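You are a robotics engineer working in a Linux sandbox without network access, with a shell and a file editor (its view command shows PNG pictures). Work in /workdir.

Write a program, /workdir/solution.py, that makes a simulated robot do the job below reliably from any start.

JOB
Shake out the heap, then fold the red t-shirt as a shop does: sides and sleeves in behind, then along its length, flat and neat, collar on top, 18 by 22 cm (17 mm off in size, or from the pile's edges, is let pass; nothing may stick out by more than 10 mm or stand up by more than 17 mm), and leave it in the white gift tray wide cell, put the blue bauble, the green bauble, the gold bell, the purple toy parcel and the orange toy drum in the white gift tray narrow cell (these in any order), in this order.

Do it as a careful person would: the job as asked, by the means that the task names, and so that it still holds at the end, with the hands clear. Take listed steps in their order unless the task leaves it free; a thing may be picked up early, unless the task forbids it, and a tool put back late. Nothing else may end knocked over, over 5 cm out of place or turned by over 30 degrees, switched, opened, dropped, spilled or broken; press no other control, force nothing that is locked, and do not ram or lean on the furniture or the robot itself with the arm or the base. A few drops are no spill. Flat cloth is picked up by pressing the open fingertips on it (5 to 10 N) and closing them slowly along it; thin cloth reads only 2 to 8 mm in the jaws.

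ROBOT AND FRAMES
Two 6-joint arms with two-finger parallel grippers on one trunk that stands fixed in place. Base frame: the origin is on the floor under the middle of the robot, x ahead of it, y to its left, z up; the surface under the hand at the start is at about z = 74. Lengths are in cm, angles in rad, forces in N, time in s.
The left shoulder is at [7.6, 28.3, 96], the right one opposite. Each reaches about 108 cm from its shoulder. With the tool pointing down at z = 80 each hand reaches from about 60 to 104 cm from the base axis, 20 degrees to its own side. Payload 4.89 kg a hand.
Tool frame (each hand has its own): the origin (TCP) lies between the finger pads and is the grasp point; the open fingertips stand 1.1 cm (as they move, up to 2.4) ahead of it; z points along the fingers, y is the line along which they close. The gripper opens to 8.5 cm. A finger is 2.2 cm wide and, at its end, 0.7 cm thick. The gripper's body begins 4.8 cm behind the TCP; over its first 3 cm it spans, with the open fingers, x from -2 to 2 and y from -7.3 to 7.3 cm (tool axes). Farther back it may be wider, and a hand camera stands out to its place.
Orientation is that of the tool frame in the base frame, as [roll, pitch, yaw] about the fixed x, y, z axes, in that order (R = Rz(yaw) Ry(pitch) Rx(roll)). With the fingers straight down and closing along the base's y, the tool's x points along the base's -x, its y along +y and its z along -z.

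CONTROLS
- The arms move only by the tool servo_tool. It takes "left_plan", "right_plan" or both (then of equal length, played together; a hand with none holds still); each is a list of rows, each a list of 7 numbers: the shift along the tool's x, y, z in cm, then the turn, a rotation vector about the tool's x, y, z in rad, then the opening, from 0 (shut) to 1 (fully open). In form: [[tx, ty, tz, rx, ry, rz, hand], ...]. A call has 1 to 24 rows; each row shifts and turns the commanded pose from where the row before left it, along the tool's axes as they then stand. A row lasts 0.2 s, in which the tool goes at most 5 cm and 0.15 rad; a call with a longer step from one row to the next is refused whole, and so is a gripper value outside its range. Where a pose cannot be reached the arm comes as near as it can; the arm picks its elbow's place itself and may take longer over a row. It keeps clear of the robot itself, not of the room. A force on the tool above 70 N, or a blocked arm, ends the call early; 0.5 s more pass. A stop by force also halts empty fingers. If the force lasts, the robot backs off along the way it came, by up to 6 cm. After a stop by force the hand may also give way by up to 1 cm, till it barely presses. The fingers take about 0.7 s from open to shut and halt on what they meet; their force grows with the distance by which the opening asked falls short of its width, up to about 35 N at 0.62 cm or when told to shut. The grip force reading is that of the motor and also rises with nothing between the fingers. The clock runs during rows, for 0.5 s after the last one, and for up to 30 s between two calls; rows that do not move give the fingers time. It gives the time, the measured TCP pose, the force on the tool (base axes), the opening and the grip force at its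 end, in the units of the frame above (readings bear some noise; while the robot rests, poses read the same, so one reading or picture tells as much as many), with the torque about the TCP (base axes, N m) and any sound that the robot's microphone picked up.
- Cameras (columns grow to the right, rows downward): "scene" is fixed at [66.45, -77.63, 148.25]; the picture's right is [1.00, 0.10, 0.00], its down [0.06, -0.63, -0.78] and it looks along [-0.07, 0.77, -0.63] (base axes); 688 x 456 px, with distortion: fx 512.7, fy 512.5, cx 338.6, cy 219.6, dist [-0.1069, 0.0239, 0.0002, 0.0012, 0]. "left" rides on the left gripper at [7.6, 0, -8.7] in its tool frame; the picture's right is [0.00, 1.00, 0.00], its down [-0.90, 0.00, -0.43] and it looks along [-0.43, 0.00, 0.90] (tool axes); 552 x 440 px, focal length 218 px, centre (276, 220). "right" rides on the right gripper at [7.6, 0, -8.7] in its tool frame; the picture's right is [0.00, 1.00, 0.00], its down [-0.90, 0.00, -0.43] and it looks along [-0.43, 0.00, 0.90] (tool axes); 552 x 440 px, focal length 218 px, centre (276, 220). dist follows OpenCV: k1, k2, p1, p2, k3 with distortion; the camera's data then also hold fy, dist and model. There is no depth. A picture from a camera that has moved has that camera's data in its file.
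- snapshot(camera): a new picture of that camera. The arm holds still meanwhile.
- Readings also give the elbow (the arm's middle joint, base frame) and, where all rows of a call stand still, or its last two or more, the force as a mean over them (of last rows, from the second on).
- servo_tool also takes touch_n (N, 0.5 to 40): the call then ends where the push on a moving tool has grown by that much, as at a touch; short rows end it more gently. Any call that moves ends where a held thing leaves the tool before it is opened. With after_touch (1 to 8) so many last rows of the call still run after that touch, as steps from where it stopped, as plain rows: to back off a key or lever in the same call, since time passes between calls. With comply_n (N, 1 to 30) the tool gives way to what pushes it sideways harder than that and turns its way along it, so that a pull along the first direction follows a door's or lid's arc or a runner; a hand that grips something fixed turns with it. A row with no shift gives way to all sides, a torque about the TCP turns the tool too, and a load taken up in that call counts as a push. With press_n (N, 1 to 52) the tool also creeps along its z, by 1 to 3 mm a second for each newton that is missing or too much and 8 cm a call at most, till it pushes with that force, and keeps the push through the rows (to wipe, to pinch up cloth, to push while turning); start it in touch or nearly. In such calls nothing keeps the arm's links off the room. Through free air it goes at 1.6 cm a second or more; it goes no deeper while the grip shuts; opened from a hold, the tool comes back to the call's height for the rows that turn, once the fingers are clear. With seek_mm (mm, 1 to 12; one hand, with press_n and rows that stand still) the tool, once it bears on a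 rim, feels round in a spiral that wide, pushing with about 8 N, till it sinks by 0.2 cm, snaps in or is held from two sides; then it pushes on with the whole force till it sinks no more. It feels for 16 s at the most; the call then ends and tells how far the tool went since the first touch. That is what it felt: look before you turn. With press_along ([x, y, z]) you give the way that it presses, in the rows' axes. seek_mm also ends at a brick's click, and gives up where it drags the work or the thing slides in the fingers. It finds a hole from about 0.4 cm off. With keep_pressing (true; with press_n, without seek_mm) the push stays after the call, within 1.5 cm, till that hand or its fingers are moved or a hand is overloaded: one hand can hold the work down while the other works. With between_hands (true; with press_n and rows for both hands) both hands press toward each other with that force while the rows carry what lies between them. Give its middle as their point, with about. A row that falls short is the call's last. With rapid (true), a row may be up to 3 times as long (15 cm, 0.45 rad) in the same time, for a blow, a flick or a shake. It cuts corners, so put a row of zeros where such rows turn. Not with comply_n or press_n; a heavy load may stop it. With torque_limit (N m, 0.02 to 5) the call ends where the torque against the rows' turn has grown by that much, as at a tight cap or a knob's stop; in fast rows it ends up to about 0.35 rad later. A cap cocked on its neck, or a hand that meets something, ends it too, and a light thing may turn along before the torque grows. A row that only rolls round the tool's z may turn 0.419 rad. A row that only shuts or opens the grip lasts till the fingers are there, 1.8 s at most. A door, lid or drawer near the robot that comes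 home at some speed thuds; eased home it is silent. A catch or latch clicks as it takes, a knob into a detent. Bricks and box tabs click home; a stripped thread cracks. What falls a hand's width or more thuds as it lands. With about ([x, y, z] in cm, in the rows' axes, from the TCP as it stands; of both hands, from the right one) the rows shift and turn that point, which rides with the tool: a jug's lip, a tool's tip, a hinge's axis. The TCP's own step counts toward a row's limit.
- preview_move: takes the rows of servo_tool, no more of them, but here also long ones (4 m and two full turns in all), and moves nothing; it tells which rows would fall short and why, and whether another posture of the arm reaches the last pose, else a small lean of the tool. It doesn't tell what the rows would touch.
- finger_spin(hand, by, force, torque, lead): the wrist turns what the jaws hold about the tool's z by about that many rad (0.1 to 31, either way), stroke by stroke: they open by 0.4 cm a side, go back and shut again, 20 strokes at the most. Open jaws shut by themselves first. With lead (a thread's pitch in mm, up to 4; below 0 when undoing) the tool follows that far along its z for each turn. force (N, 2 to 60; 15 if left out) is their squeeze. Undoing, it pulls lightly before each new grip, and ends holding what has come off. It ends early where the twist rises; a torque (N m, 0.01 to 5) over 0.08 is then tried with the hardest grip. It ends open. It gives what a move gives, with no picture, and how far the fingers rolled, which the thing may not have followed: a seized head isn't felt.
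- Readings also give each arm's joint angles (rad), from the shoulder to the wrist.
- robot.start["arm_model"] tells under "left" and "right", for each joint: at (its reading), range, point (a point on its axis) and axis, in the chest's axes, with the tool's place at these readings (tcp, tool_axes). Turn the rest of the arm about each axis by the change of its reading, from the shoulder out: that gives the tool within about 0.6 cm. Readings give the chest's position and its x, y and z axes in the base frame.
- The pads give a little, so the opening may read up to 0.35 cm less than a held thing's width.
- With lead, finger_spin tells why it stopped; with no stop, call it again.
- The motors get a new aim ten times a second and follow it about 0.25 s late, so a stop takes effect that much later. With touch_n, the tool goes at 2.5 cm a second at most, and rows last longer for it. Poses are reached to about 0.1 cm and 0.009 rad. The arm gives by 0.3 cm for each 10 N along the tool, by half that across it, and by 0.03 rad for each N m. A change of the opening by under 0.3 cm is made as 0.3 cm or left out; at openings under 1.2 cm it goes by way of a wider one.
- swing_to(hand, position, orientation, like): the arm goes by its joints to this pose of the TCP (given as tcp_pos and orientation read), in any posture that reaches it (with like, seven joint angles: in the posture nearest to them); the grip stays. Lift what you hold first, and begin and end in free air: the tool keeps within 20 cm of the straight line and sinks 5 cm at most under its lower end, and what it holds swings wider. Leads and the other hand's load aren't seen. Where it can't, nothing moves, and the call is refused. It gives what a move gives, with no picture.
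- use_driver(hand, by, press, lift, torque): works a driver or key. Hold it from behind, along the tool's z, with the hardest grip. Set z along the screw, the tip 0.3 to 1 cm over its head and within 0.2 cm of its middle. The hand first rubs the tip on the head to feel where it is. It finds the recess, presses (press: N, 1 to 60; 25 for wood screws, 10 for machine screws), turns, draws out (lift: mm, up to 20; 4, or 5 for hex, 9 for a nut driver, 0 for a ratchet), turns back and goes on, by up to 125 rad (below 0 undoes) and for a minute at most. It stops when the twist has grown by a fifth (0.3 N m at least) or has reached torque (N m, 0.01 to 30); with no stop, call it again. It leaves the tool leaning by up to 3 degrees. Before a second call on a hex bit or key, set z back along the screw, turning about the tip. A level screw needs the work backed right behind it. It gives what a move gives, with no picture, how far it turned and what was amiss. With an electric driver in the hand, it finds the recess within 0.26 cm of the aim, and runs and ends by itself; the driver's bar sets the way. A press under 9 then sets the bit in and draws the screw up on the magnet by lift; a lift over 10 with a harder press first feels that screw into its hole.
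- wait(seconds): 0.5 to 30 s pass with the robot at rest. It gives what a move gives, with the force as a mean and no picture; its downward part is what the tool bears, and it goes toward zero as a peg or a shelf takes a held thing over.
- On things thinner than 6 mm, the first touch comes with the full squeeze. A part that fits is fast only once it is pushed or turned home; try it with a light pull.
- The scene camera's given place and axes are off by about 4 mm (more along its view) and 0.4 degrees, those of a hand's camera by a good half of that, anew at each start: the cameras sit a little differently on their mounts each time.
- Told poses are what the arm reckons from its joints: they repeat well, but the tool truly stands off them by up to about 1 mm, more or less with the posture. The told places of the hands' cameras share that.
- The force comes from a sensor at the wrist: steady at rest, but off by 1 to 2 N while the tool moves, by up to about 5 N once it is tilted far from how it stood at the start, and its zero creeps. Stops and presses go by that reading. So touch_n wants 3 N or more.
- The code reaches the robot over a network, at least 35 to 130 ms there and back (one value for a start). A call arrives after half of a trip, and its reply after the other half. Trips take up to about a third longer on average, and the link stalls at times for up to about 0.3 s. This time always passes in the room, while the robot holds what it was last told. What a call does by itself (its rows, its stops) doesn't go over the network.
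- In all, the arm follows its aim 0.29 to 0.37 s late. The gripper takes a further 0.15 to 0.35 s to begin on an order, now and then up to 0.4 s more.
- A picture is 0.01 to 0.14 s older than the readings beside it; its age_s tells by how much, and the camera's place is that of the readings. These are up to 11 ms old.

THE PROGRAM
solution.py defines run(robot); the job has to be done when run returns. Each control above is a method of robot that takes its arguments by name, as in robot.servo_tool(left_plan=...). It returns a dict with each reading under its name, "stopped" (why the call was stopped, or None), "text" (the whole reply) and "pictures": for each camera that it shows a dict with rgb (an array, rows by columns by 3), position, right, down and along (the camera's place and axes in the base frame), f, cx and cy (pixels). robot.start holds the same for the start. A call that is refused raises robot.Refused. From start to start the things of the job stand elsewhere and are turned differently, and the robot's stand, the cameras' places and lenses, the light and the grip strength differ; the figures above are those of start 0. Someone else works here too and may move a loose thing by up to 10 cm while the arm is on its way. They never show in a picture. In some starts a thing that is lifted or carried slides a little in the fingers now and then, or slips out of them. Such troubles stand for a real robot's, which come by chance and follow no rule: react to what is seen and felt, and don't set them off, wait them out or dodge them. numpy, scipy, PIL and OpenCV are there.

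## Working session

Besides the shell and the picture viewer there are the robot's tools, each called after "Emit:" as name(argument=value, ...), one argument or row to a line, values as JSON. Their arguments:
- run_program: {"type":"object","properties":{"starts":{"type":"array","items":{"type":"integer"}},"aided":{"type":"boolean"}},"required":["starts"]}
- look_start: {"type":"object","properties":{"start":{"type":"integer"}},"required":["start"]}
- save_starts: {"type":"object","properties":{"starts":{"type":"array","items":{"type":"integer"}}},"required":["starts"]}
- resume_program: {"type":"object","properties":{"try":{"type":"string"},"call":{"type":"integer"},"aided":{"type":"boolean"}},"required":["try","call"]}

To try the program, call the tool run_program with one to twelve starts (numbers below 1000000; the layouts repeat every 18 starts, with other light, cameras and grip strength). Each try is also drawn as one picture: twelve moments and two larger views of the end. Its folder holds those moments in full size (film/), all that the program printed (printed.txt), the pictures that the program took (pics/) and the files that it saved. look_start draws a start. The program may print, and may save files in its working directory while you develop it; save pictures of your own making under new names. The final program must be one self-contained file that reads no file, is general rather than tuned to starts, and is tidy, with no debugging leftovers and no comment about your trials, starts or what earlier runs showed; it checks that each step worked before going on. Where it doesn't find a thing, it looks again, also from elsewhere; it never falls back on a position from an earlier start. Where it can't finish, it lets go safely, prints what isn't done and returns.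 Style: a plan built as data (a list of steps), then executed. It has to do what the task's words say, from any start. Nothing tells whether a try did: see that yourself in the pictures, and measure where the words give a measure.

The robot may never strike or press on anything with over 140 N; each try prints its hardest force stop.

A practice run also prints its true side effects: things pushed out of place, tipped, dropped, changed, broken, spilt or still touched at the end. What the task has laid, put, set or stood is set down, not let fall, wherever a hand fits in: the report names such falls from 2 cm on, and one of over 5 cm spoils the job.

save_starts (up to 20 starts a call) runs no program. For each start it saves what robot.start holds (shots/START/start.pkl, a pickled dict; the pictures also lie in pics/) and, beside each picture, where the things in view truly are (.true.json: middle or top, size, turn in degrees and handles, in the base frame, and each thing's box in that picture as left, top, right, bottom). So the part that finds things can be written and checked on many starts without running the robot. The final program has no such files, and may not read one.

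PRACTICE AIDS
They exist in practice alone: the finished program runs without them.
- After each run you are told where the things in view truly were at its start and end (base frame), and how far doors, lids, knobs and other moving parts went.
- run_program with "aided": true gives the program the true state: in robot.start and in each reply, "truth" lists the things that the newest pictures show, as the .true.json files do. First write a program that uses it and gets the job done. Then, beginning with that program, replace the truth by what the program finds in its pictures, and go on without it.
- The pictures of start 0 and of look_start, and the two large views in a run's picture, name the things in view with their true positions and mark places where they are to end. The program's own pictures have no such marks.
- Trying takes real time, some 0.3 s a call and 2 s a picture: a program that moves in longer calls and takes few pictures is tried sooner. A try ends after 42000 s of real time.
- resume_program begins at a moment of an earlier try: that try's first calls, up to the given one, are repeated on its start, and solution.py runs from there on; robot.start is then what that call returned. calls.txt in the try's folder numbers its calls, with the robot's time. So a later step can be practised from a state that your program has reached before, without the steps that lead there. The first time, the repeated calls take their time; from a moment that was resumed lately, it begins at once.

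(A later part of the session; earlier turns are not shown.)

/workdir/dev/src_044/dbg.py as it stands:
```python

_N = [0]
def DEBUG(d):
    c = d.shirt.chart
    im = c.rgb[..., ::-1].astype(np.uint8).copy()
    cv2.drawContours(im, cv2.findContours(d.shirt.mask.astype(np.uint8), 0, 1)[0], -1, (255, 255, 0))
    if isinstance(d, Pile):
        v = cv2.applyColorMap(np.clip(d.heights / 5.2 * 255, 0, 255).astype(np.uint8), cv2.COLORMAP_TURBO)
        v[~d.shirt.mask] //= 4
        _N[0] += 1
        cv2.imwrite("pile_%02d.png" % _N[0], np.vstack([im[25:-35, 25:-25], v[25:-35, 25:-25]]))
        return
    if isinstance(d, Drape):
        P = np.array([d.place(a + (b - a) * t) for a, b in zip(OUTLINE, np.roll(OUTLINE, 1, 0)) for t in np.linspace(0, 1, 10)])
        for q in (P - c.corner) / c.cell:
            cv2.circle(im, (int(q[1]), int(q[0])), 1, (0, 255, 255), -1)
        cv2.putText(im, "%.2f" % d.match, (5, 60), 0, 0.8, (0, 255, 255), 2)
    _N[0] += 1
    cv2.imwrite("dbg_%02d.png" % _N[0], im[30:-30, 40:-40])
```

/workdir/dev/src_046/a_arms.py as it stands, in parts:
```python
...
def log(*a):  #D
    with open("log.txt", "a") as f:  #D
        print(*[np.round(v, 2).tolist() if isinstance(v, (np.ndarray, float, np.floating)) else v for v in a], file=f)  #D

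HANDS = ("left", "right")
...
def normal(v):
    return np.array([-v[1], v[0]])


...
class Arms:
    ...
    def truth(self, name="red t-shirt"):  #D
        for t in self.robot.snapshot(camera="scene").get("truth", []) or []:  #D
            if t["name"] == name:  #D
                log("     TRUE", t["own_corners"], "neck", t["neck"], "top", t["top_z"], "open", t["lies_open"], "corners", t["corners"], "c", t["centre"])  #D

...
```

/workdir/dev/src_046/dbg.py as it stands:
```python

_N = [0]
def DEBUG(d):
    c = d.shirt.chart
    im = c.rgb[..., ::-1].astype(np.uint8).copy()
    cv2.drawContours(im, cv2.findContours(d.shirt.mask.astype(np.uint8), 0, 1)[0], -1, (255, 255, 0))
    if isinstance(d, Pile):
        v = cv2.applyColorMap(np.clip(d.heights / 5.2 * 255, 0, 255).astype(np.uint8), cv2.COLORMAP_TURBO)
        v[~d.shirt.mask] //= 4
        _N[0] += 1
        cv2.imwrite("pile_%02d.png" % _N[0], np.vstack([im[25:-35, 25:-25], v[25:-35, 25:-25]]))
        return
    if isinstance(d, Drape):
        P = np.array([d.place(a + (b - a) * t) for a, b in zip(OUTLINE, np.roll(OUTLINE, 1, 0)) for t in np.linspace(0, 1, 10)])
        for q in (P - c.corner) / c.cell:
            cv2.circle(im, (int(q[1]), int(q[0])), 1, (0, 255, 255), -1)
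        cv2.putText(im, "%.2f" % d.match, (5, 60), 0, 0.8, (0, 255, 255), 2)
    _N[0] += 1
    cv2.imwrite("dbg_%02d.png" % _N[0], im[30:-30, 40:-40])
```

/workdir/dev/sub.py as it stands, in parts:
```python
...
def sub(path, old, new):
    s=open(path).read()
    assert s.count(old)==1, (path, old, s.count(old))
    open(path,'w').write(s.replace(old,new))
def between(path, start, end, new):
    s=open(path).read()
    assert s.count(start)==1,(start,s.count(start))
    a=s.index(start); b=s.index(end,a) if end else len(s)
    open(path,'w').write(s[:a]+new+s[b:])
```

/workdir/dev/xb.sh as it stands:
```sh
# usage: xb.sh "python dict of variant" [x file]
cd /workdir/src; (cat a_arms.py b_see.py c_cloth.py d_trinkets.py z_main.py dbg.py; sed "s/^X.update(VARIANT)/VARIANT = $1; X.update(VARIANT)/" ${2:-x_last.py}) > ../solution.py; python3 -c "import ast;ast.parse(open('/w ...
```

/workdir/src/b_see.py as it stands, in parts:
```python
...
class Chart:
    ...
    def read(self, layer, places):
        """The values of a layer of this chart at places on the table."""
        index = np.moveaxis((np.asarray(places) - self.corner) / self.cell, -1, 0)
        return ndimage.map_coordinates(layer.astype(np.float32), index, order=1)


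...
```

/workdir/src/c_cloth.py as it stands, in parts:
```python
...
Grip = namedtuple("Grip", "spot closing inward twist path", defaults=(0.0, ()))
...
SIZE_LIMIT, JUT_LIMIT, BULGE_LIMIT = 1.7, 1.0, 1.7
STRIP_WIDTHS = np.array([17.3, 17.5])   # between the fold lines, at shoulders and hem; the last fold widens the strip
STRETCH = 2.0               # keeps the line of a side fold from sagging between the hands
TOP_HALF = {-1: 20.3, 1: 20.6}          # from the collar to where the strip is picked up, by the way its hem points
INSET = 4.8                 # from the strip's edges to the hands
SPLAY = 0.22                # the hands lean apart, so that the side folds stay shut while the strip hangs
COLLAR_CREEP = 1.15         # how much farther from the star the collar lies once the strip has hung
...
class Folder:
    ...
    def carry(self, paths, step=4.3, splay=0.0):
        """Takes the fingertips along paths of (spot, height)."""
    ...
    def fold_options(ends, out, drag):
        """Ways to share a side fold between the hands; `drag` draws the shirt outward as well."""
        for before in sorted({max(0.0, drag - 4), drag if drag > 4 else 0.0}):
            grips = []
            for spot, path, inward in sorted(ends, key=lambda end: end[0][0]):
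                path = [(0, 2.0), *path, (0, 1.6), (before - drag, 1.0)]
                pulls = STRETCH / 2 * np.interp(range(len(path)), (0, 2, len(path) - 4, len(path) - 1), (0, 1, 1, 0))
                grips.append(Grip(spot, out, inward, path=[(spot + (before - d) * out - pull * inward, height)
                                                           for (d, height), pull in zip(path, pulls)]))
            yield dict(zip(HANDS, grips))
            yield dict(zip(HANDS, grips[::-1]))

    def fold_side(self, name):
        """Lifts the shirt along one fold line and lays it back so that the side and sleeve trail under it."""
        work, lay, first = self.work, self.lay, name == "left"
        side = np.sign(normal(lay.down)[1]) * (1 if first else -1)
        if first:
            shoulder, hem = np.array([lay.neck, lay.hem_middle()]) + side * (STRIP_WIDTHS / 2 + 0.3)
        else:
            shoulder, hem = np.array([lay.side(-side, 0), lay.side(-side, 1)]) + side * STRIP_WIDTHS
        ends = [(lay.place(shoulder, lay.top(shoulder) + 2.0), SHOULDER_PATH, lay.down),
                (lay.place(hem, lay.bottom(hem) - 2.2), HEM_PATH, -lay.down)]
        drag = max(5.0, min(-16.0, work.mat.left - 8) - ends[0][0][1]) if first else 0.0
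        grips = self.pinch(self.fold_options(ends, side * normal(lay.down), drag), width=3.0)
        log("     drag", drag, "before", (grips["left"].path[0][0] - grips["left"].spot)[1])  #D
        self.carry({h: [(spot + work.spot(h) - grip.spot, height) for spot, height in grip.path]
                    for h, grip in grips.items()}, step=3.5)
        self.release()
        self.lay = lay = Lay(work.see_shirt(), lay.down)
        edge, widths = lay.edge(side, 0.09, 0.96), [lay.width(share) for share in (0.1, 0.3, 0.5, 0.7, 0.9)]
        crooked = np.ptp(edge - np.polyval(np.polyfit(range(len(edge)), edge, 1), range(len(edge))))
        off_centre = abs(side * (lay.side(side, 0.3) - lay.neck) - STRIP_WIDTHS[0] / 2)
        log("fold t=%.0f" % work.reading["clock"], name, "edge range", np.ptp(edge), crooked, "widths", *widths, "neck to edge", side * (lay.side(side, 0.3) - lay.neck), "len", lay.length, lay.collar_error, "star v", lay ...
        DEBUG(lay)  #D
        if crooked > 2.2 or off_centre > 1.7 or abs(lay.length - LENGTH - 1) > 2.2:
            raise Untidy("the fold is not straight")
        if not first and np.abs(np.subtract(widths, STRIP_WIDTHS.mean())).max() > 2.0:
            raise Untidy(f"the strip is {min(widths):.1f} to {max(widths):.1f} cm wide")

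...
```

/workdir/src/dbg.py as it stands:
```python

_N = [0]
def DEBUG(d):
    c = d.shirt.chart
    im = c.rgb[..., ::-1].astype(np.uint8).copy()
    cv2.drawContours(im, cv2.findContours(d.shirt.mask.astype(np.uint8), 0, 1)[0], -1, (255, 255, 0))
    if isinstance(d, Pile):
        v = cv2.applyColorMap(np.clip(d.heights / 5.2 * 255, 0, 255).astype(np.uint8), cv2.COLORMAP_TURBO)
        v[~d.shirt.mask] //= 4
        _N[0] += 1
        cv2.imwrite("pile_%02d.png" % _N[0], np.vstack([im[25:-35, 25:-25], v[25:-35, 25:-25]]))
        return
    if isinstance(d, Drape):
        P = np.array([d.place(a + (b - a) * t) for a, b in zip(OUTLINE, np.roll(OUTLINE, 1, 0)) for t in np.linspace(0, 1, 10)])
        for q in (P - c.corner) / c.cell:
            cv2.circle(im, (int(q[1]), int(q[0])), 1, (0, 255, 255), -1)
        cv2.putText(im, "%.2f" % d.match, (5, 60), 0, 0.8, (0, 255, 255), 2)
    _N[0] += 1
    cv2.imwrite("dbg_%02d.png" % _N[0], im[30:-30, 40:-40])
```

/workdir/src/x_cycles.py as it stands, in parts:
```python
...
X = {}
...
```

```bash
cd /workdir && cat > /tmp/ed2.py <<'EOF'
exec(open('/workdir/dev/sub.py').read())
between(C,'        for before in sorted({max(0.0, drag - 4)','            yield dict(zip(HANDS, grips))','''        for before in sorted({max(0.0, drag - DRAG), drag}):
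            grips = []
            for spot, path, inward in sorted(ends, key=lambda end: end[0][0]):
                path = [(0, 2.0), *path, (0, 1.6), (0, 1.0)]
                pulls = np.interp(range(len(path)), (0, 2, 8, 11), (0, STRETCH / 2, STRETCH / 2, 0))
                drags = np.interp(range(len(path)), (4, 7), (before, drag))
                grips.append(Grip(spot, out, inward, path=[(spot + (dragged - d) * out - pull * inward, height)
                                                           for (d, height), pull, dragged in zip(path, pulls, drags)]))
''')
sub(C,'drag = max(5.0, min(-16.0','drag = max(DRAG, min(-16.0')
sub(C,'''TOP_HALF = {-1: 20.3, 1: 20.6}''','''DRAG = 5.5                  # the first side fold draws the shirt along by so much, which pulls its sleeve straight
TOP_HALF = {-1: 20.3, 1: 20.8}''')
sub(C,'INSET = 4.8 ','INSET = 3.2 ')
sub(C,'SPLAY = 0.22 ','SPLAY = 0.26 ')
sub(C,'np.array([17.3, 17.5])','np.array([17.1, 17.4])')
sub(C,'''                    for h, grip in grips.items()}, step=3.5)
''','''                    for h, grip in grips.items()}, step=3.5)
        RELAY(self, first, grips, side * normal(lay.down))  #D
''')
EOF
python3 /tmp/ed2.py && echo 'def RELAY(*a): pass' >> src/dbg.py && cp src/x_cycles.py src/x_relay.py && cat >> src/x_relay.py <<'EOF'
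PATHS = {0: (SHOULDER_PATH, HEM_PATH),
         1: ([(3, 5), (8, 11), (14.5, 17.5), (19.5, 17.5), (19.5, 15), (14.5, 11.8), (10, 8.7), (5.5, 5.2), (2.5, 3)],
             [(2, 4), (6, 8), (11, 12.5), (14.5, 13), (14.5, 11), (12, 8.5), (10, 6.5), (5.5, 5.2), (2.5, 3)]),
         2: ([(3, 5), (8, 12), (13.5, 19.7), (18.5, 19.7), (18.5, 15), (14, 11.8), (10, 8.7), (5.5, 5.2), (2.5, 3)],
             [(2, 4), (6, 9), (11, 14.5), (14.5, 15), (14.5, 11), (12, 8.5), (10, 6.5), (5.5, 5.2), (2.5, 3)]),
         3: ([(3, 5), (8, 11), (14.5, 17.5), (19.5, 17.5), (19.5, 14.5), (15.8, 10.8), (12.5, 7.5), (7, 4.5), (3, 2.6)],
             [(2, 4), (6, 8), (11, 12.5), (14.5, 13), (14.5, 11), (12.5, 8.2), (10.5, 6.0), (6, 4.5), (2.8, 2.6)])}
_settings = settings
def settings(k, cycle, folder):
    _settings(k, cycle, folder)
    X["i"] = X["starts"].index(k)
def RELAY(self, first, grips, out):
    global SHOULDER_PATH, HEM_PATH
    work, i = self.work, X["i"]
    if first:
        SHOULDER_PATH, HEM_PATH = PATHS[1 + i % 3]
        return
    SHOULDER_PATH, HEM_PATH = PATHS[0]
    log("LAID flat", 1 + i % 3); work.truth()
    spots = {h: work.spot(h) for h in grips}
    for v in [(i + n * (1 if i < 4 or i > 7 else -1)) % 4 for n in range(3)]:
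        paths = {}
        for h, grip in grips.items():
            path = [(0, 2.0), *PATHS[v][int(grip.inward @ self.lay.down < 0)], (0, 1.6), (0, 1.0)]
            pulls = np.interp(range(len(path)), (0, 2, 8, 11), (0, STRETCH / 2, STRETCH / 2, 0))
            paths[h] = [(spots[h] - d * out - pull * grip.inward, height) for (d, height), pull in zip(path, pulls)]
        self.carry(paths, step=3.5)
        log("LAID again", v); work.truth()
EOF
bash dev/xb.sh "dict(starts=[0,2,3,8,10,11,4,5,6,7,1,17], cycles=1, sets=[dict(SPLAY=0.26)])" x_relay.py && python3 dev/replay.py 049_start0 | head -12; grep "LAID\|drag" /tmp/replay/log.txt; for k in 1 4 5 6 7 9; do grep -h "^fold.*left" runs/04[123]_start$k/log.txt | cut -c1-12 | tr '\n' ' '; echo; done
```

```text
   2 s  Done: find the mat.
   2 s  Could not set0: 12 is not in list.
Not done: set0, shake out the heap0, spread the shirt0, fold the left side in0, fold the right side in0, fold it into the wide cell0.
fold t=178 l fold t=178 l fold t=548 l 
fold t=389 l fold t=179 l fold t=496 l 
fold t=179 l fold t=251 l 
fold t=185 l fold t=574 l fold t=954 l 
fold t=183 l fold t=175 l fold t=525 l fold t=830 l 
fold t=178 l fold t=180 l fold t=567 l 
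```

```bash
cd /workdir && bash dev/xb.sh "dict(starts=[0,2,3,8,10,11,9,5,6,7,12,17], cycles=1, sets=[dict(SPLAY=0.26)])" x_relay.py && python3 dev/replay.py 049_start0 | head -12; grep "LAID\|drag" /tmp/replay/log.txt
```

```text
   2 s  Done: find the mat.
   2 s  Done: set0.
  48 s  Done: shake out the heap0.
  73 s  Done: spread the shirt0.
  90 s  Done: fold the left side in0.
 125 s  Done: fold the right side in0.
The pile is 17.4 to 18.3 cm wide, 21.8 cm long and 4.7 cm high; its edges stick out by 0.9 cm, the hem by -0.0 cm, and it stands up by 1.7 cm.
 168 s  Done: fold it into the wide cell0.
All steps are done.
     drag 5.5 before 0.0
     drag 0.0 before 0.0
LAID flat 2
LAID again 2
LAID again 3
LAID again 0
```

Emit:
run_program(
  starts=[0,2,3,8,10,11,9,5,6,7,12,17],
  aided=true,
)

```text
start 0: the program ran to its end; ended at 209 s after 102 calls; force stops 0; side effects: none; picture: runs/050_start0/film.png
truly, at the start (base frame, cm): white gift tray wide cell top [56.0, 23.6, 74.4], turned -90.0 degrees; red t-shirt middle [50.0, -19.2, 77.6], its own corners (two of the hem, then the upper outer ends) [[43.8, -19.6, 74.1], [49.0, -19.1, 74.1], [53.7, -28.8, 74.1], [45.5, -12.3, 74.1]], the middle of its top edge [56.6, -20.7, 75.0], 18% lying open; blue bauble middle [37.0, 11.4, 76.5], turned -86.0 degrees; white gift tray narrow cell top [56.0, 8.6, 74.4], turned -90.0 degrees; green bauble middle [37.4, 5.4, 76.5], turned -86.0 degrees; gold bell middle [36.7, 17.4, 75.9], turned -86.0 degrees; purple toy parcel middle [36.3, 23.4, 75.8], turned -80.0 degrees; orange toy drum middle [35.9, 29.4, 75.7], turned -86.0 degrees; white gift tray middle [56.0, 20.5, 76.0], turned -90.0 degrees; trimmings card middle [36.7, 17.4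, 74.4], turned -86.0 degrees; checked tea towel middle [89.7, 12.1, 76.9], its own corners [[81.0, 22.6, 76.1], [88.7, 21.5, 74.1], [95.7, 1.6, 74.2], [83.9, 17.1, 80.3]], 16% lying open
truly, at the end (base frame, cm): white gift tray wide cell top [56.0, 23.6, 74.4], turned -90.0 degrees; red t-shirt middle [52.9, 24.3, 76.2], its own corners (two of the hem, then the upper outer ends) [[63.3, 27.4, 75.0], [62.5, 25.5, 75.4], [56.0, 28.7, 77.4], [57.3, 21.9, 75.3]], the middle of its top edge [63.6, 22.3, 76.2], 22% lying open; blue bauble middle [37.0, 11.4, 76.5], turned -86.0 degrees; white gift tray narrow cell top [56.0, 8.6, 74.4], turned -90.0 degrees; green bauble middle [37.4, 5.4, 76.5], turned -86.0 degrees; gold bell middle [36.7, 17.4, 75.9], turned -86.0 degrees; purple toy parcel middle [36.3, 23.4, 75.8], turned -80.0 degrees; orange toy drum middle [35.9, 29.4, 75.7], turned -86.0 degrees; white gift tray middle [56.0, 20.5, 76.0], turned -90.0 degrees; trimmings card middle [36.7, 17.4, 74.4], turned -86.0 degrees; checked tea towel middle [89.7, 12.1, 76.9], its own corners [[81.0, 22.6, 76.1], [88.7, 21.5, 74.1], [95.7, 1.6, 74.2], [83.9, 17.1, 80.3]], 16% lying open; short yellow candle middle [36.0, -59.5, 75.8], turned -90.0 degrees; shirt carton middle [86.9, -27.2, 76.5], turned -101.0 degrees
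   2 s  Done: find the mat.
   2 s  Done: set0.
  58 s  Done: shake out the heap0.
  88 s  Done: spread the shirt0.
 113 s  Done: fold the left side in0.
 157 s  Could not fold the right side in0: the fold is not straight.
The pile is 14.9 to 16.0 cm wide, 21.3 cm long and 4.5 cm high; its edges stick out by 0.6 cm, the hem by -1.0 cm, and it stands up by 1.2 cm.
 207 s  Could not fold it into the wide cell0: the pile is off in size.
Not done: fold the right side in0, fold it into the wide cell0.

start 2: the program ran to its end; ended at 242 s after 115 calls; force stops 0; side effects: none; picture: runs/050_start2/film.png
truly, at the start (base frame, cm): white gift tray wide cell top [56.0, 23.6, 74.4], turned -90.0 degrees; red t-shirt middle [50.0, -19.2, 77.6], its own corners (two of the hem, then the upper outer ends) [[43.8, -19.6, 74.1], [49.0, -19.1, 74.1], [53.7, -28.8, 74.1], [45.5, -12.3, 74.1]], the middle of its top edge [56.6, -20.7, 75.0], 18% lying open; blue bauble middle [37.3, 15.1, 76.5], turned -88.0 degrees; white gift tray narrow cell top [56.0, 8.6, 74.4], turned -90.0 degrees; green bauble middle [37.5, 9.1, 76.5], turned -88.0 degrees; gold bell middle [37.2, 21.1, 75.9], turned -88.0 degrees; purple toy parcel middle [37.0, 27.1, 75.8], turned -82.0 degrees; orange toy drum middle [36.8, 33.1, 75.7], turned -88.0 degrees; white gift tray middle [56.0, 20.5, 76.0], turned -90.0 degrees; trimmings card middle [37.2, 21.1, 74.4], turned -88.0 degrees
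truly, at the end (base frame, cm): white gift tray wide cell top [56.0, 23.6, 74.4], turned -90.0 degrees; red t-shirt middle [53.5, 23.6, 76.1], its own corners (two of the hem, then the upper outer ends) [[65.2, 26.4, 75.0], [61.7, 23.4, 74.6], [56.8, 29.4, 76.4], [56.8, 15.2, 74.5]], the middle of its top edge [63.5, 23.7, 75.7], 22% lying open; blue bauble middle [37.3, 15.1, 76.5], turned -88.0 degrees; white gift tray narrow cell top [56.0, 8.6, 74.4], turned -90.0 degrees; green bauble middle [37.5, 9.1, 76.5], turned -88.0 degrees; gold bell middle [37.2, 21.1, 75.9], turned -88.0 degrees; purple toy parcel middle [37.0, 27.1, 75.8], turned -82.0 degrees; orange toy drum middle [36.8, 33.1, 75.7], turned -88.0 degrees; white gift tray middle [56.0, 20.5, 76.0], turned -90.0 degrees; trimmings card middle [37.2, 21.1, 74.4], turned -88.0 degrees; checked tea towel middle [89.7, 12.1, 76.9], its own corners [[81.0, 22.6, 76.1], [88.7, 21.5, 74.1], [95.7, 1.6, 74.2], [83.9, 17.1, 80.3]], 16% lying open; short yellow candle middle [36.0, -59.5, 75.8], turned -90.0 degrees; shirt carton middle [87.1, -27.9, 76.5], turned -84.0 degrees
   3 s  Done: find the mat.
   3 s  Done: set0.
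  60 s  Done: shake out the heap0.
 119 s  Done: spread the shirt0.
 146 s  Done: fold the left side in0.
 189 s  Could not fold the right side in0: the fold is not straight.
The pile is 15.1 to 16.3 cm wide, 21.9 cm long and 4.4 cm high; its edges stick out by 1.0 cm, the hem by -0.4 cm, and it stands up by 1.5 cm.
 240 s  Could not fold it into the wide cell0: the pile is off in size.
Not done: fold the right side in0, fold it into the wide cell0.

start 3: the program ran to its end; ended at 225 s after 104 calls; force stops 0; side effects: none; picture: runs/050_start3/film.png
truly, at the start (base frame, cm): white gift tray wide cell top [66.0, 23.6, 74.4], turned -90.0 degrees; red t-shirt middle [60.0, -19.2, 77.6], its own corners (two of the hem, then the upper outer ends) [[53.8, -19.6, 74.1], [59.0, -19.2, 74.1], [63.7, -28.8, 74.1], [55.5, -12.4, 74.1]], the middle of its top edge [66.6, -20.7, 75.0], 18% lying open; blue bauble middle [45.8, 10.3, 76.5], turned -86.0 degrees; white gift tray narrow cell top [66.0, 8.6, 74.4], turned -90.0 degrees; green bauble middle [46.2, 4.3, 76.5], turned -86.0 degrees; gold bell middle [45.4, 16.3, 75.9], turned -86.0 degrees; purple toy parcel middle [45.0, 22.3, 75.8], turned -80.0 degrees; orange toy drum middle [44.6, 28.2, 75.7], turned -86.0 degrees; white gift tray middle [66.0, 20.5, 76.0], turned -90.0 degrees; trimmings card middle [45.4, 16.3, 74.4], turned -86.0 degrees
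truly, at the end (base frame, cm): white gift tray wide cell top [66.0, 23.6, 74.4], turned -90.0 degrees; red t-shirt middle [62.6, 23.9, 76.2], its own corners (two of the hem, then the upper outer ends) [[75.0, 28.8, 74.9], [70.3, 19.6, 74.9], [65.4, 29.2, 77.8], [65.1, 13.9, 74.9]], the middle of its top edge [73.1, 24.3, 74.6], 23% lying open; blue bauble middle [45.8, 10.3, 76.5], turned -86.0 degrees; white gift tray narrow cell top [66.0, 8.6, 74.4], turned -90.0 degrees; green bauble middle [46.2, 4.3, 76.5], turned -86.0 degrees; gold bell middle [45.4, 16.3, 75.9], turned -86.0 degrees; purple toy parcel middle [45.0, 22.3, 75.8], turned -80.0 degrees; orange toy drum middle [44.6, 28.2, 75.7], turned -86.0 degrees; white gift tray middle [66.0, 20.5, 76.0], turned -90.0 degrees; trimmings card middle [45.4, 16.3, 74.4], turned -86.0 degrees; checked tea towel middle [99.7, 12.1, 76.9], its own corners [[91.0, 22.5, 76.1], [98.7, 21.5, 74.1], [105.7, 1.5, 74.2], [93.9, 17.1, 80.3]], 16% lying open; short yellow candle middle [46.0, -59.5, 75.8], turned -90.0 degrees; shirt carton middle [94.5, -36.5, 76.5], turned -100.0 degrees; short red candle middle [46.0, -66.0, 75.8], turned -90.0 degrees
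   4 s  Done: find the mat.
   4 s  Done: set0.
  64 s  Done: shake out the heap0.
  99 s  Done: spread the shirt0.
 125 s  Done: fold the left side in0.
 169 s  Could not fold the right side in0: the fold is not straight.
The pile is 16.3 to 18.3 cm wide, 22.8 cm long and 4.6 cm high; its edges stick out by 1.8 cm, the hem by -0.1 cm, and it stands up by 1.2 cm.
 222 s  Could not fold it into the wide cell0: something sticks out of the pile.
Not done: fold the right side in0, fold it into the wide cell0.

start 8: the program ran to its end; ended at 214 s after 102 calls; force stops 0; side effects: none; picture: runs/050_start8/film.png
truly, at the start (base frame, cm): white gift tray wide cell top [56.0, 23.6, 74.4], turned -90.0 degrees; red t-shirt middle [50.0, -19.2, 77.6], its own corners (two of the hem, then the upper outer ends) [[43.8, -19.6, 74.1], [49.0, -19.1, 74.1], [53.7, -28.8, 74.1], [45.5, -12.3, 74.1]], the middle of its top edge [56.6, -20.7, 75.0], 18% lying open; blue bauble middle [36.0, 20.1, 76.5], turned -85.0 degrees; white gift tray narrow cell top [56.0, 8.6, 74.4], turned -90.0 degrees; green bauble middle [36.5, 14.1, 76.5], turned -85.0 degrees; gold bell middle [35.5, 26.1, 75.9], turned -85.0 degrees; purple toy parcel middle [34.9, 32.0, 75.8], turned -79.0 degrees; orange toy drum middle [34.4, 38.0, 75.7], turned -85.0 degrees; white gift tray middle [56.0, 20.5, 76.0], turned -90.0 degrees
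truly, at the end (base frame, cm): white gift tray wide cell top [56.0, 23.6, 74.4], turned -90.0 degrees; red t-shirt middle [52.7, 23.6, 76.2], its own corners (two of the hem, then the upper outer ends) [[63.2, 27.7, 75.1], [59.5, 25.5, 75.3], [56.5, 28.8, 77.1], [55.9, 15.1, 74.5]], the middle of its top edge [64.0, 21.7, 74.6], 24% lying open; blue bauble middle [36.0, 20.1, 76.5], turned -85.0 degrees; white gift tray narrow cell top [56.0, 8.6, 74.4], turned -90.0 degrees; green bauble middle [36.5, 14.1, 76.5], turned -85.0 degrees; gold bell middle [35.5, 26.1, 75.9], turned -85.0 degrees; purple toy parcel middle [34.9, 32.0, 75.8], turned -79.0 degrees; orange toy drum middle [34.4, 38.0, 75.7], turned -85.0 degrees; white gift tray middle [56.0, 20.5, 76.0], turned -90.0 degrees; trimmings card middle [35.5, 26.1, 74.4], turned -85.0 degrees; checked tea towel middle [89.7, 12.1, 76.9], its own corners [[81.0, 22.6, 76.1], [88.7, 21.5, 74.1], [95.7, 1.6, 74.2], [83.9, 17.1, 80.3]], 16% lying open; short yellow candle middle [36.0, -59.5, 75.8], turned -90.0 degrees; shirt carton middle [83.7, -29.8, 76.5], turned -64.0 degrees
   4 s  Done: find the mat.
   4 s  Done: set0.
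  57 s  Done: shake out the heap0.
  91 s  Done: spread the shirt0.
 116 s  Done: fold the left side in0.
 159 s  Could not fold the right side in0: the strip is 15.1 to 16.1 cm wide.
The pile is 15.8 to 17.6 cm wide, 21.9 cm long and 4.7 cm high; its edges stick out by 1.4 cm, the hem by -1.3 cm, and it stands up by 2.0 cm.
 211 s  Could not fold it into the wide cell0: the pile is off in size.
Not done: fold the right side in0, fold it into the wide cell0.

start 10: the program ran to its end; ended at 275 s after 130 calls; force stops 0; side effects: none; picture: runs/050_start10/film.png
truly, at the start (base frame, cm): white gift tray wide cell top [56.0, 28.6, 74.4], turned -90.0 degrees; red t-shirt middle [50.0, -14.2, 77.6], its own corners (two of the hem, then the upper outer ends) [[43.8, -14.6, 74.1], [49.1, -14.1, 74.1], [53.7, -23.8, 74.1], [45.5, -7.3, 74.1]], the middle of its top edge [56.6, -15.7, 75.0], 18% lying open; blue bauble middle [35.8, 16.5, 76.5], turned -93.0 degrees; white gift tray narrow cell top [56.0, 13.6, 74.4], turned -90.0 degrees; green bauble middle [35.5, 10.5, 76.5], turned -93.0 degrees; gold bell middle [36.1, 22.5, 75.9], turned -93.0 degrees; purple toy parcel middle [36.4, 28.5, 75.8], turned -87.0 degrees; orange toy drum middle [36.7, 34.4, 75.7], turned -93.0 degrees; white gift tray middle [56.0, 25.5, 76.0], turned -90.0 degrees; trimmings card middle [36.1, 22.5, 74.4], turned -93.0 degrees
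truly, at the end (base frame, cm): white gift tray wide cell top [56.0, 28.6, 74.4], turned -90.0 degrees; red t-shirt middle [53.6, 29.3, 76.3], its own corners (two of the hem, then the upper outer ends) [[62.7, 31.9, 75.9], [63.3, 29.3, 75.1], [55.4, 34.6, 77.8], [58.3, 23.0, 75.4]], the middle of its top edge [63.9, 30.5, 75.8], 22% lying open; blue bauble middle [35.8, 16.5, 76.5], turned -93.0 degrees; white gift tray narrow cell top [56.0, 13.6, 74.4], turned -90.0 degrees; green bauble middle [35.5, 10.5, 76.5], turned -93.0 degrees; gold bell middle [36.1, 22.5, 75.9], turned -93.0 degrees; purple toy parcel middle [36.4, 28.5, 75.8], turned -87.0 degrees; orange toy drum middle [36.7, 34.4, 75.7], turned -93.0 degrees; white gift tray middle [56.0, 25.5, 76.0], turned -90.0 degrees; trimmings card middle [36.1, 22.5, 74.4], turned -93.0 degrees; checked tea towel middle [89.7, 17.1, 76.9], its own corners [[81.0, 27.6, 76.1], [88.7, 26.6, 74.1], [95.7, 6.6, 74.2], [83.9, 22.2, 80.3]], 16% lying open; short yellow candle middle [36.0, -54.5, 75.8], turned -90.0 degrees; shirt carton middle [87.6, -30.3, 76.5], turned -84.0 degrees
   3 s  Done: find the mat.
   3 s  Done: set0.
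  66 s  Done: shake out the heap0.
 156 s  Done: spread the shirt0.
 182 s  Done: fold the left side in0.
 221 s  Could not fold the right side in0: the strip is 14.5 to 16.0 cm wide.
The pile is 15.8 to 16.4 cm wide, 21.4 cm long and 4.6 cm high; its edges stick out by 0.8 cm, the hem by -0.4 cm, and it stands up by 1.0 cm.
 273 s  Could not fold it into the wide cell0: the pile is off in size.
Not done: fold the right side in0, fold it into the wide cell0.

start 11: the program ran to its end; ended at 580 s after 261 calls; force stops 0; side effects: none; picture: runs/050_start11/film.png
truly, at the start (base frame, cm): white gift tray wide cell top [51.0, 8.6, 74.4], turned -90.0 degrees; red t-shirt middle [44.0, -35.8, 77.6], its own corners (two of the hem, then the upper outer ends) [[50.2, -35.4, 74.1], [44.9, -35.9, 74.1], [40.3, -26.2, 74.1], [48.5, -42.7, 74.1]], the middle of its top edge [37.4, -34.3, 75.0], 18% lying open; blue bauble middle [31.2, -3.8, 76.5], turned -94.0 degrees; white gift tray narrow cell top [51.0, -6.4, 74.4], turned -90.0 degrees; green bauble middle [30.8, -9.8, 76.5], turned -94.0 degrees; gold bell middle [31.6, 2.2, 75.9], turned -94.0 degrees; purple toy parcel middle [32.0, 8.2, 75.8], turned -88.0 degrees; orange toy drum middle [32.3, 14.2, 75.7], turned -94.0 degrees; white gift tray middle [51.0, 5.5, 76.0], turned -90.0 degrees; checked tea towel middle [84.7, -2.9, 76.9], its own corners [[76.0, 7.6, 76.1], [83.7, 6.6, 74.1], [90.7, -13.4, 74.2], [78.9, 2.2, 80.3]], 16% lying open; shirt carton middle [81.3, -44.5, 76.5], turned -100.0 degrees; trimmings card middle [31.6, 2.2, 74.4], turned -94.0 degrees
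truly, at the end (base frame, cm): white gift tray wide cell top [51.0, 8.6, 74.4], turned -90.0 degrees; red t-shirt middle [47.8, 9.7, 76.2], its own corners (two of the hem, then the upper outer ends) [[56.2, 13.9, 75.8], [54.4, 4.8, 74.6], [51.7, 15.8, 77.4], [54.4, 5.3, 74.8]], the middle of its top edge [59.4, 9.5, 74.6], 24% lying open; blue bauble middle [31.2, -3.8, 76.5], turned -94.0 degrees; white gift tray narrow cell top [51.0, -6.4, 74.4], turned -90.0 degrees; green bauble middle [30.8, -9.8, 76.5], turned -94.0 degrees; gold bell middle [31.6, 2.2, 75.9], turned -94.0 degrees; purple toy parcel middle [32.0, 8.2, 75.8], turned -88.0 degrees; orange toy drum middle [32.3, 14.2, 75.7], turned -94.0 degrees; white gift tray middle [51.0, 5.5, 76.0], turned -90.0 degrees; trimmings card middle [31.6, 2.2, 74.4], turned -94.0 degrees; checked tea towel middle [84.7, -2.9, 76.9], its own corners [[76.0, 7.6, 76.1], [83.7, 6.6, 74.1], [90.7, -13.4, 74.2], [78.9, 2.2, 80.3]], 16% lying open; short yellow candle middle [31.0, -74.5, 75.8], turned -90.0 degrees; shirt carton middle [81.3, -44.5, 76.5], turned -100.0 degrees
   2 s  Done: find the mat.
   2 s  Done: set0.
  68 s  Done: shake out the heap0.
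 200 s  Done: spread the shirt0.
 227 s  Done: fold the left side in0.
 232 s  Could not fold the right side in0: the left hand stopped 8 cm short (out of reach).
 349 s  Done: shake out the heap0.
 444 s  Done: spread the shirt0.
 472 s  Done: fold the left side in0.
 524 s  Could not fold the right side in0: the strip is 14.9 to 15.6 cm wide.
The pile is 15.8 to 17.1 cm wide, 23.1 cm long and 4.8 cm high; its edges stick out by 0.9 cm, the hem by -0.8 cm, and it stands up by 1.3 cm.
 578 s  Could not fold it into the wide cell0: the pile is off in size.
Not done: fold the right side in0, fold it into the wide cell0.

start 9: the program ran to its end; ended at 271 s after 129 calls; force stops 0; side effects: none; picture: runs/050_start9/film.png
truly, at the start (base frame, cm): white gift tray wide cell top [56.0, 23.6, 74.4], turned -90.0 degrees; red t-shirt middle [49.0, -20.8, 77.6], its own corners (two of the hem, then the upper outer ends) [[55.2, -20.4, 74.1], [49.9, -20.9, 74.1], [45.3, -11.2, 74.1], [53.5, -27.7, 74.1]], the middle of its top edge [42.4, -19.3, 75.0], 18% lying open; blue bauble middle [37.2, 13.6, 76.5], turned -88.0 degrees; white gift tray narrow cell top [56.0, 8.6, 74.4], turned -90.0 degrees; green bauble middle [37.4, 7.6, 76.5], turned -88.0 degrees; gold bell middle [37.0, 19.5, 75.9], turned -88.0 degrees; purple toy parcel middle [36.8, 25.5, 75.8], turned -82.0 degrees; orange toy drum middle [36.5, 31.5, 75.7], turned -88.0 degrees; white gift tray middle [56.0, 20.5, 76.0], turned -90.0 degrees; trimmings card middle [37.0, 19.5, 74.4], turned -88.0 degrees; checked tea towel middle [89.7, 12.1, 76.9], its own corners [[81.0, 22.6, 76.1], [88.7, 21.6, 74.1], [95.7, 1.6, 74.2], [83.9, 17.2, 80.3]], 16% lying open
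truly, at the end (base frame, cm): white gift tray wide cell top [56.0, 23.7, 74.4], turned -90.0 degrees; red t-shirt middle [53.5, 23.8, 76.3], its own corners (two of the hem, then the upper outer ends) [[65.9, 27.5, 75.5], [59.8, 24.0, 74.8], [57.5, 26.2, 77.1], [55.5, 14.5, 74.5]], the middle of its top edge [64.2, 23.0, 74.6], 22% lying open; blue bauble middle [37.2, 13.6, 76.5], turned -88.0 degrees; white gift tray narrow cell top [56.0, 8.6, 74.4], turned -90.0 degrees; green bauble middle [37.4, 7.6, 76.5], turned -88.0 degrees; gold bell middle [37.0, 19.5, 75.9], turned -88.0 degrees; purple toy parcel middle [36.8, 25.5, 75.8], turned -82.0 degrees; orange toy drum middle [36.5, 31.5, 75.7], turned -88.0 degrees; white gift tray middle [56.0, 20.5, 76.0], turned -90.0 degrees; trimmings card middle [37.0, 19.5, 74.4], turned -88.0 degrees; checked tea towel middle [89.7, 12.1, 76.9], its own corners [[81.0, 22.6, 76.1], [88.7, 21.6, 74.1], [95.7, 1.6, 74.2], [83.9, 17.2, 80.3]], 16% lying open; short yellow candle middle [36.0, -59.5, 75.8], turned -90.0 degrees; shirt carton middle [87.9, -35.5, 76.5], turned -88.0 degrees
   2 s  Done: find the mat.
   2 s  Done: set0.
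  59 s  Done: shake out the heap0.
 150 s  Done: spread the shirt0.
 176 s  Done: fold the left side in0.
 216 s  Could not fold the right side in0: the strip is 13.6 to 14.3 cm wide.
The pile is 14.6 to 16.4 cm wide, 21.3 cm long and 4.9 cm high; its edges stick out by 1.6 cm, the hem by -0.1 cm, and it stands up by 1.8 cm.
 268 s  Could not fold it into the wide cell0: the pile is off in size.
Not done: fold the right side in0, fold it into the wide cell0.

start 5: the program ran to its end; ended at 271 s after 132 calls; force stops 0; side effects: none; picture: runs/050_start5/film.png
truly, at the start (base frame, cm): white gift tray wide cell top [51.0, 23.6, 74.4], turned -90.0 degrees; red t-shirt middle [44.0, -20.9, 77.6], its own corners (two of the hem, then the upper outer ends) [[50.2, -20.4, 74.1], [44.9, -20.9, 74.1], [40.3, -11.2, 74.1], [48.4, -27.7, 74.1]], the middle of its top edge [37.4, -19.4, 75.0], 18% lying open; blue bauble middle [31.0, 13.6, 76.5], turned -84.0 degrees; white gift tray narrow cell top [51.0, 8.6, 74.4], turned -90.0 degrees; green bauble middle [31.6, 7.6, 76.5], turned -84.0 degrees; gold bell middle [30.4, 19.6, 75.9], turned -84.0 degrees; purple toy parcel middle [29.8, 25.5, 75.8], turned -78.0 degrees; orange toy drum middle [29.3, 31.5, 75.7], turned -84.0 degrees; white gift tray middle [51.0, 20.5, 76.0], turned -90.0 degrees; trimmings card middle [30.4, 19.6, 74.4], turned -84.0 degrees; checked tea towel middle [84.7, 12.1, 76.9], its own corners [[76.0, 22.6, 76.1], [83.7, 21.5, 74.1], [90.7, 1.6, 74.2], [78.9, 17.1, 80.3]], 16% lying open
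truly, at the end (base frame, cm): white gift tray wide cell top [51.0, 23.6, 74.4], turned -90.0 degrees; red t-shirt middle [48.5, 23.9, 76.0], its own corners (two of the hem, then the upper outer ends) [[60.0, 22.3, 76.4], [58.6, 23.6, 76.5], [50.6, 30.7, 76.5], [53.7, 16.0, 74.8]], the middle of its top edge [58.4, 26.7, 76.6], 23% lying open; blue bauble middle [31.0, 13.6, 76.5], turned -84.0 degrees; white gift tray narrow cell top [51.0, 8.6, 74.4], turned -90.0 degrees; green bauble middle [31.6, 7.6, 76.5], turned -84.0 degrees; gold bell middle [30.4, 19.6, 75.9], turned -84.0 degrees; purple toy parcel middle [29.8, 25.5, 75.8], turned -78.0 degrees; orange toy drum middle [29.3, 31.5, 75.7], turned -84.0 degrees; white gift tray middle [51.0, 20.5, 76.0], turned -90.0 degrees; trimmings card middle [30.4, 19.6, 74.4], turned -84.0 degrees; checked tea towel middle [84.7, 12.1, 76.9], its own corners [[76.0, 22.6, 76.1], [83.7, 21.5, 74.1], [90.7, 1.6, 74.2], [78.9, 17.1, 80.3]], 16% lying open; short yellow candle middle [31.0, -59.5, 75.8], turned -90.0 degrees; shirt carton middle [80.2, -36.5, 76.5], turned -96.0 degrees; short red candle middle [31.0, -66.0, 75.8], turned -90.0 degrees
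   2 s  Done: find the mat.
   2 s  Done: set0.
  66 s  Done: shake out the heap0.
 154 s  Done: spread the shirt0.
 175 s  Done: fold the left side in0.
 218 s  Could not fold the right side in0: the fold is not straight.
The pile is 15.9 to 17.5 cm wide, 22.3 cm long and 3.9 cm high; its edges stick out by 1.4 cm, the hem by 0.1 cm, and it stands up by 1.0 cm.
 269 s  Could not fold it into the wide cell0: the pile is off in size.
Not done: fold the right side in0, fold it into the wide cell0.

start 6: the program ran to its end; ended at 224 s after 102 calls; force stops 0; side effects: none; picture: runs/050_start6/film.png
truly, at the start (base frame, cm): white gift tray wide cell top [56.0, 18.6, 74.4], turned -90.0 degrees; red t-shirt middle [50.0, -24.2, 77.6], its own corners (two of the hem, then the upper outer ends) [[43.8, -24.6, 74.1], [49.0, -24.1, 74.1], [53.7, -33.8, 74.1], [45.5, -17.3, 74.1]], the middle of its top edge [56.6, -25.7, 75.0], 18% lying open; blue bauble middle [36.1, 12.8, 76.5], turned -81.0 degrees; white gift tray narrow cell top [56.0, 3.6, 74.4], turned -90.0 degrees; green bauble middle [37.1, 6.8, 76.5], turned -81.0 degrees; gold bell middle [35.1, 18.7, 75.9], turned -81.0 degrees; purple toy parcel middle [34.1, 24.6, 75.8], turned -75.0 degrees; orange toy drum middle [33.1, 30.5, 75.7], turned -81.0 degrees; white gift tray middle [56.0, 15.5, 76.0], turned -90.0 degrees
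truly, at the end (base frame, cm): white gift tray wide cell top [56.0, 18.6, 74.4], turned -90.0 degrees; red t-shirt middle [53.4, 19.0, 76.3], its own corners (two of the hem, then the upper outer ends) [[62.5, 17.8, 75.4], [63.5, 18.7, 75.1], [55.2, 24.3, 77.0], [57.7, 13.5, 76.6]], the middle of its top edge [63.2, 18.6, 75.4], 21% lying open; blue bauble middle [36.1, 12.8, 76.5], turned -81.0 degrees; white gift tray narrow cell top [56.0, 3.6, 74.4], turned -90.0 degrees; green bauble middle [37.1, 6.8, 76.5], turned -81.0 degrees; gold bell middle [35.1, 18.7, 75.9], turned -81.0 degrees; purple toy parcel middle [34.1, 24.6, 75.8], turned -75.0 degrees; orange toy drum middle [33.1, 30.5, 75.7], turned -81.0 degrees; white gift tray middle [56.0, 15.5, 76.0], turned -90.0 degrees; trimmings card middle [35.1, 18.7, 74.4], turned -81.0 degrees; checked tea towel middle [89.7, 7.1, 76.9], its own corners [[81.0, 17.6, 76.1], [88.7, 16.5, 74.1], [95.7, -3.4, 74.2], [83.9, 12.1, 80.3]], 16% lying open; short yellow candle middle [36.0, -64.5, 75.8], turned -90.0 degrees; shirt carton middle [86.8, -32.0, 76.5], turned -87.0 degrees
   2 s  Done: find the mat.
   2 s  Done: set0.
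  57 s  Done: shake out the heap0.
  93 s  Done: spread the shirt0.
 119 s  Done: fold the left side in0.
 164 s  Could not fold the right side in0: the strip is 12.3 to 15.2 cm wide.
The pile is 14.7 to 15.3 cm wide, 21.2 cm long and 4.5 cm high; its edges stick out by 0.5 cm, the hem by -0.8 cm, and it stands up by 1.2 cm.
 221 s  Could not fold it into the wide cell0: the pile is off in size.
Not done: fold the right side in0, fold it into the wide cell0.

start 7: the program ran to its end; ended at 275 s after 131 calls; force stops 0; side effects: none; picture: runs/050_start7/film.png
truly, at the start (base frame, cm): white gift tray wide cell top [51.0, 23.6, 74.4], turned -90.0 degrees; red t-shirt middle [44.0, -20.9, 77.6], its own corners (two of the hem, then the upper outer ends) [[50.2, -20.4, 74.1], [44.9, -20.9, 74.1], [40.3, -11.2, 74.1], [48.4, -27.7, 74.1]], the middle of its top edge [37.4, -19.4, 75.0], 18% lying open; blue bauble middle [31.0, 9.7, 76.5], turned -93.0 degrees; white gift tray narrow cell top [51.0, 8.6, 74.4], turned -90.0 degrees; green bauble middle [30.7, 3.7, 76.5], turned -93.0 degrees; gold bell middle [31.4, 15.7, 75.9], turned -93.0 degrees; purple toy parcel middle [31.7, 21.7, 75.8], turned -87.0 degrees; orange toy drum middle [32.0, 27.7, 75.7], turned -93.0 degrees; white gift tray middle [51.0, 20.5, 76.0], turned -90.0 degrees; trimmings card middle [31.4, 15.7, 74.4], turned -93.0 degrees; shirt carton middle [80.4, -27.6, 76.5], turned -81.0 degrees; checked tea towel middle [84.7, 12.1, 76.9], its own corners [[76.0, 22.6, 76.1], [83.7, 21.5, 74.1], [90.7, 1.6, 74.2], [78.9, 17.1, 80.3]], 16% lying open
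truly, at the end (base frame, cm): white gift tray wide cell top [51.0, 23.6, 74.4], turned -90.0 degrees; red t-shirt middle [48.8, 23.2, 76.2], its own corners (two of the hem, then the upper outer ends) [[59.8, 19.8, 75.8], [59.7, 24.1, 75.4], [50.4, 29.0, 75.6], [55.1, 19.3, 76.3]], the middle of its top edge [58.9, 22.5, 77.1], 21% lying open; blue bauble middle [31.0, 9.7, 76.5], turned -93.0 degrees; white gift tray narrow cell top [51.0, 8.6, 74.4], turned -90.0 degrees; green bauble middle [30.7, 3.7, 76.5], turned -93.0 degrees; gold bell middle [31.4, 15.7, 75.9], turned -93.0 degrees; purple toy parcel middle [31.7, 21.7, 75.8], turned -87.0 degrees; orange toy drum middle [32.0, 27.7, 75.7], turned -93.0 degrees; white gift tray middle [51.0, 20.5, 76.0], turned -90.0 degrees; trimmings card middle [31.4, 15.7, 74.4], turned -93.0 degrees; checked tea towel middle [84.7, 12.1, 76.9], its own corners [[76.0, 22.6, 76.1], [83.7, 21.5, 74.1], [90.7, 1.6, 74.2], [78.9, 17.1, 80.3]], 16% lying open; short yellow candle middle [31.0, -59.5, 75.8], turned -90.0 degrees; shirt carton middle [80.4, -27.6, 76.5], turned -81.0 degrees
   2 s  Done: find the mat.
   2 s  Done: set0.
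  61 s  Done: shake out the heap0.
 156 s  Done: spread the shirt0.
 177 s  Done: fold the left side in0.
 221 s  Could not fold the right side in0: the fold is not straight.
The pile is 14.4 to 15.1 cm wide, 21.7 cm long and 4.2 cm high; its edges stick out by 0.4 cm, the hem by 0.1 cm, and it stands up by 0.9 cm.
 273 s  Could not fold it into the wide cell0: the pile is off in size.
Not done: fold the right side in0, fold it into the wide cell0.

start 12: the program ran to its end; ended at 283 s after 134 calls; force stops 0; side effects: none; picture: runs/050_start12/film.png
truly, at the start (base frame, cm): white gift tray wide cell top [66.0, 23.6, 74.4], turned -90.0 degrees; red t-shirt middle [59.0, -20.9, 77.6], its own corners (two of the hem, then the upper outer ends) [[65.2, -20.4, 74.1], [59.9, -20.9, 74.1], [55.3, -11.2, 74.1], [63.4, -27.7, 74.1]], the middle of its top edge [52.4, -19.4, 75.0], 18% lying open; blue bauble middle [46.2, 11.7, 76.5], turned -92.0 degrees; white gift tray narrow cell top [66.0, 8.6, 74.4], turned -90.0 degrees; green bauble middle [46.0, 5.7, 76.5], turned -92.0 degrees; gold bell middle [46.5, 17.7, 75.9], turned -92.0 degrees; purple toy parcel middle [46.8, 23.7, 75.8], turned -86.0 degrees; orange toy drum middle [47.0, 29.7, 75.7], turned -92.0 degrees; white gift tray middle [66.0, 20.5, 76.0], turned -90.0 degrees; trimmings card middle [46.5, 17.7, 74.4], turned -92.0 degrees
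truly, at the end (base frame, cm): white gift tray wide cell top [66.0, 23.6, 74.4], turned -90.0 degrees; red t-shirt middle [62.8, 23.3, 76.0], its own corners (two of the hem, then the upper outer ends) [[75.9, 25.8, 74.9], [70.3, 25.6, 74.5], [66.1, 26.9, 76.6], [63.1, 14.4, 74.5]], the middle of its top edge [73.7, 24.0, 75.7], 22% lying open; blue bauble middle [46.2, 11.7, 76.5], turned -92.0 degrees; white gift tray narrow cell top [66.0, 8.6, 74.4], turned -90.0 degrees; green bauble middle [46.0, 5.7, 76.5], turned -92.0 degrees; gold bell middle [46.5, 17.7, 75.9], turned -92.0 degrees; purple toy parcel middle [46.8, 23.7, 75.8], turned -86.0 degrees; orange toy drum middle [47.0, 29.7, 75.7], turned -92.0 degrees; white gift tray middle [66.0, 20.5, 76.0], turned -90.0 degrees; trimmings card middle [46.5, 17.7, 74.4], turned -92.0 degrees; checked tea towel middle [99.7, 12.1, 76.9], its own corners [[91.0, 22.5, 76.1], [98.7, 21.5, 74.1], [105.7, 1.5, 74.2], [93.9, 17.1, 80.3]], 16% lying open; short yellow candle middle [46.0, -59.5, 75.8], turned -90.0 degrees; shirt carton middle [95.5, -34.2, 76.5], turned -97.0 degrees
   4 s  Done: find the mat.
   4 s  Done: set0.
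  63 s  Done: shake out the heap0.
 162 s  Done: spread the shirt0.
 184 s  Done: fold the left side in0.
 226 s  Could not fold the right side in0: the strip is 13.6 to 15.8 cm wide.
The pile is 14.6 to 17.1 cm wide, 22.5 cm long and 4.1 cm high; its edges stick out by 1.8 cm, the hem by 0.4 cm, and it stands up by 0.9 cm.
 281 s  Could not fold it into the wide cell0: the pile is off in size.
Not done: fold the right side in0, fold it into the wide cell0.

start 17: the program ran to its end; ended at 283 s after 131 calls; force stops 0; side effects: none; picture: runs/050_start17/film.png
truly, at the start (base frame, cm): white gift tray wide cell top [66.0, 13.6, 74.4], turned -90.0 degrees; red t-shirt middle [60.0, -29.2, 77.6], its own corners (two of the hem, then the upper outer ends) [[53.8, -29.6, 74.1], [59.0, -29.2, 74.1], [63.7, -38.8, 74.1], [55.5, -22.4, 74.1]], the middle of its top edge [66.6, -30.7, 75.0], 18% lying open; blue bauble middle [45.8, 1.7, 76.5], turned -94.0 degrees; white gift tray narrow cell top [66.0, -1.4, 74.4], turned -90.0 degrees; green bauble middle [45.5, -4.3, 76.5], turned -94.0 degrees; gold bell middle [46.2, 7.7, 75.9], turned -94.0 degrees; purple toy parcel middle [46.6, 13.6, 75.8], turned -88.0 degrees; orange toy drum middle [47.0, 19.6, 75.7], turned -94.0 degrees; white gift tray middle [66.0, 10.5, 76.0], turned -90.0 degrees; trimmings card middle [46.2, 7.7, 74.4], turned -94.0 degrees
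truly, at the end (base frame, cm): white gift tray wide cell top [66.0, 13.6, 74.4], turned -90.0 degrees; red t-shirt middle [63.8, 13.3, 75.9], its own corners (two of the hem, then the upper outer ends) [[76.8, 16.0, 75.0], [75.4, 10.8, 76.0], [66.2, 19.3, 76.0], [65.1, 5.0, 75.0]], the middle of its top edge [73.8, 13.1, 76.1], 24% lying open; blue bauble middle [45.8, 1.7, 76.5], turned -94.0 degrees; white gift tray narrow cell top [66.0, -1.4, 74.4], turned -90.0 degrees; green bauble middle [45.5, -4.3, 76.5], turned -94.0 degrees; gold bell middle [46.2, 7.7, 75.9], turned -94.0 degrees; purple toy parcel middle [46.6, 13.6, 75.8], turned -88.0 degrees; orange toy drum middle [47.0, 19.6, 75.7], turned -94.0 degrees; white gift tray middle [66.0, 10.5, 76.0], turned -90.0 degrees; trimmings card middle [46.2, 7.7, 74.4], turned -94.0 degrees; checked tea towel middle [99.7, 2.1, 76.9], its own corners [[91.0, 12.5, 76.1], [98.7, 11.5, 74.1], [105.7, -8.5, 74.2], [93.9, 7.1, 80.3]], 16% lying open; short yellow candle middle [46.0, -69.5, 75.8], turned -90.0 degrees; shirt carton middle [94.9, -44.4, 76.5], turned -71.0 degrees
   5 s  Done: find the mat.
   5 s  Done: set0.
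  63 s  Done: shake out the heap0.
 166 s  Done: spread the shirt0.
 188 s  Done: fold the left side in0.
 228 s  Could not fold the right side in0: the fold is not straight.
The pile is 15.8 to 16.7 cm wide, 22.2 cm long and 4.0 cm high; its edges stick out by 0.7 cm, the hem by 0.7 cm, and it stands up by 1.2 cm.
 281 s  Could not fold it into the wide cell0: the pile is off in size.
Not done: fold the right side in0, fold it into the wide cell0.
```

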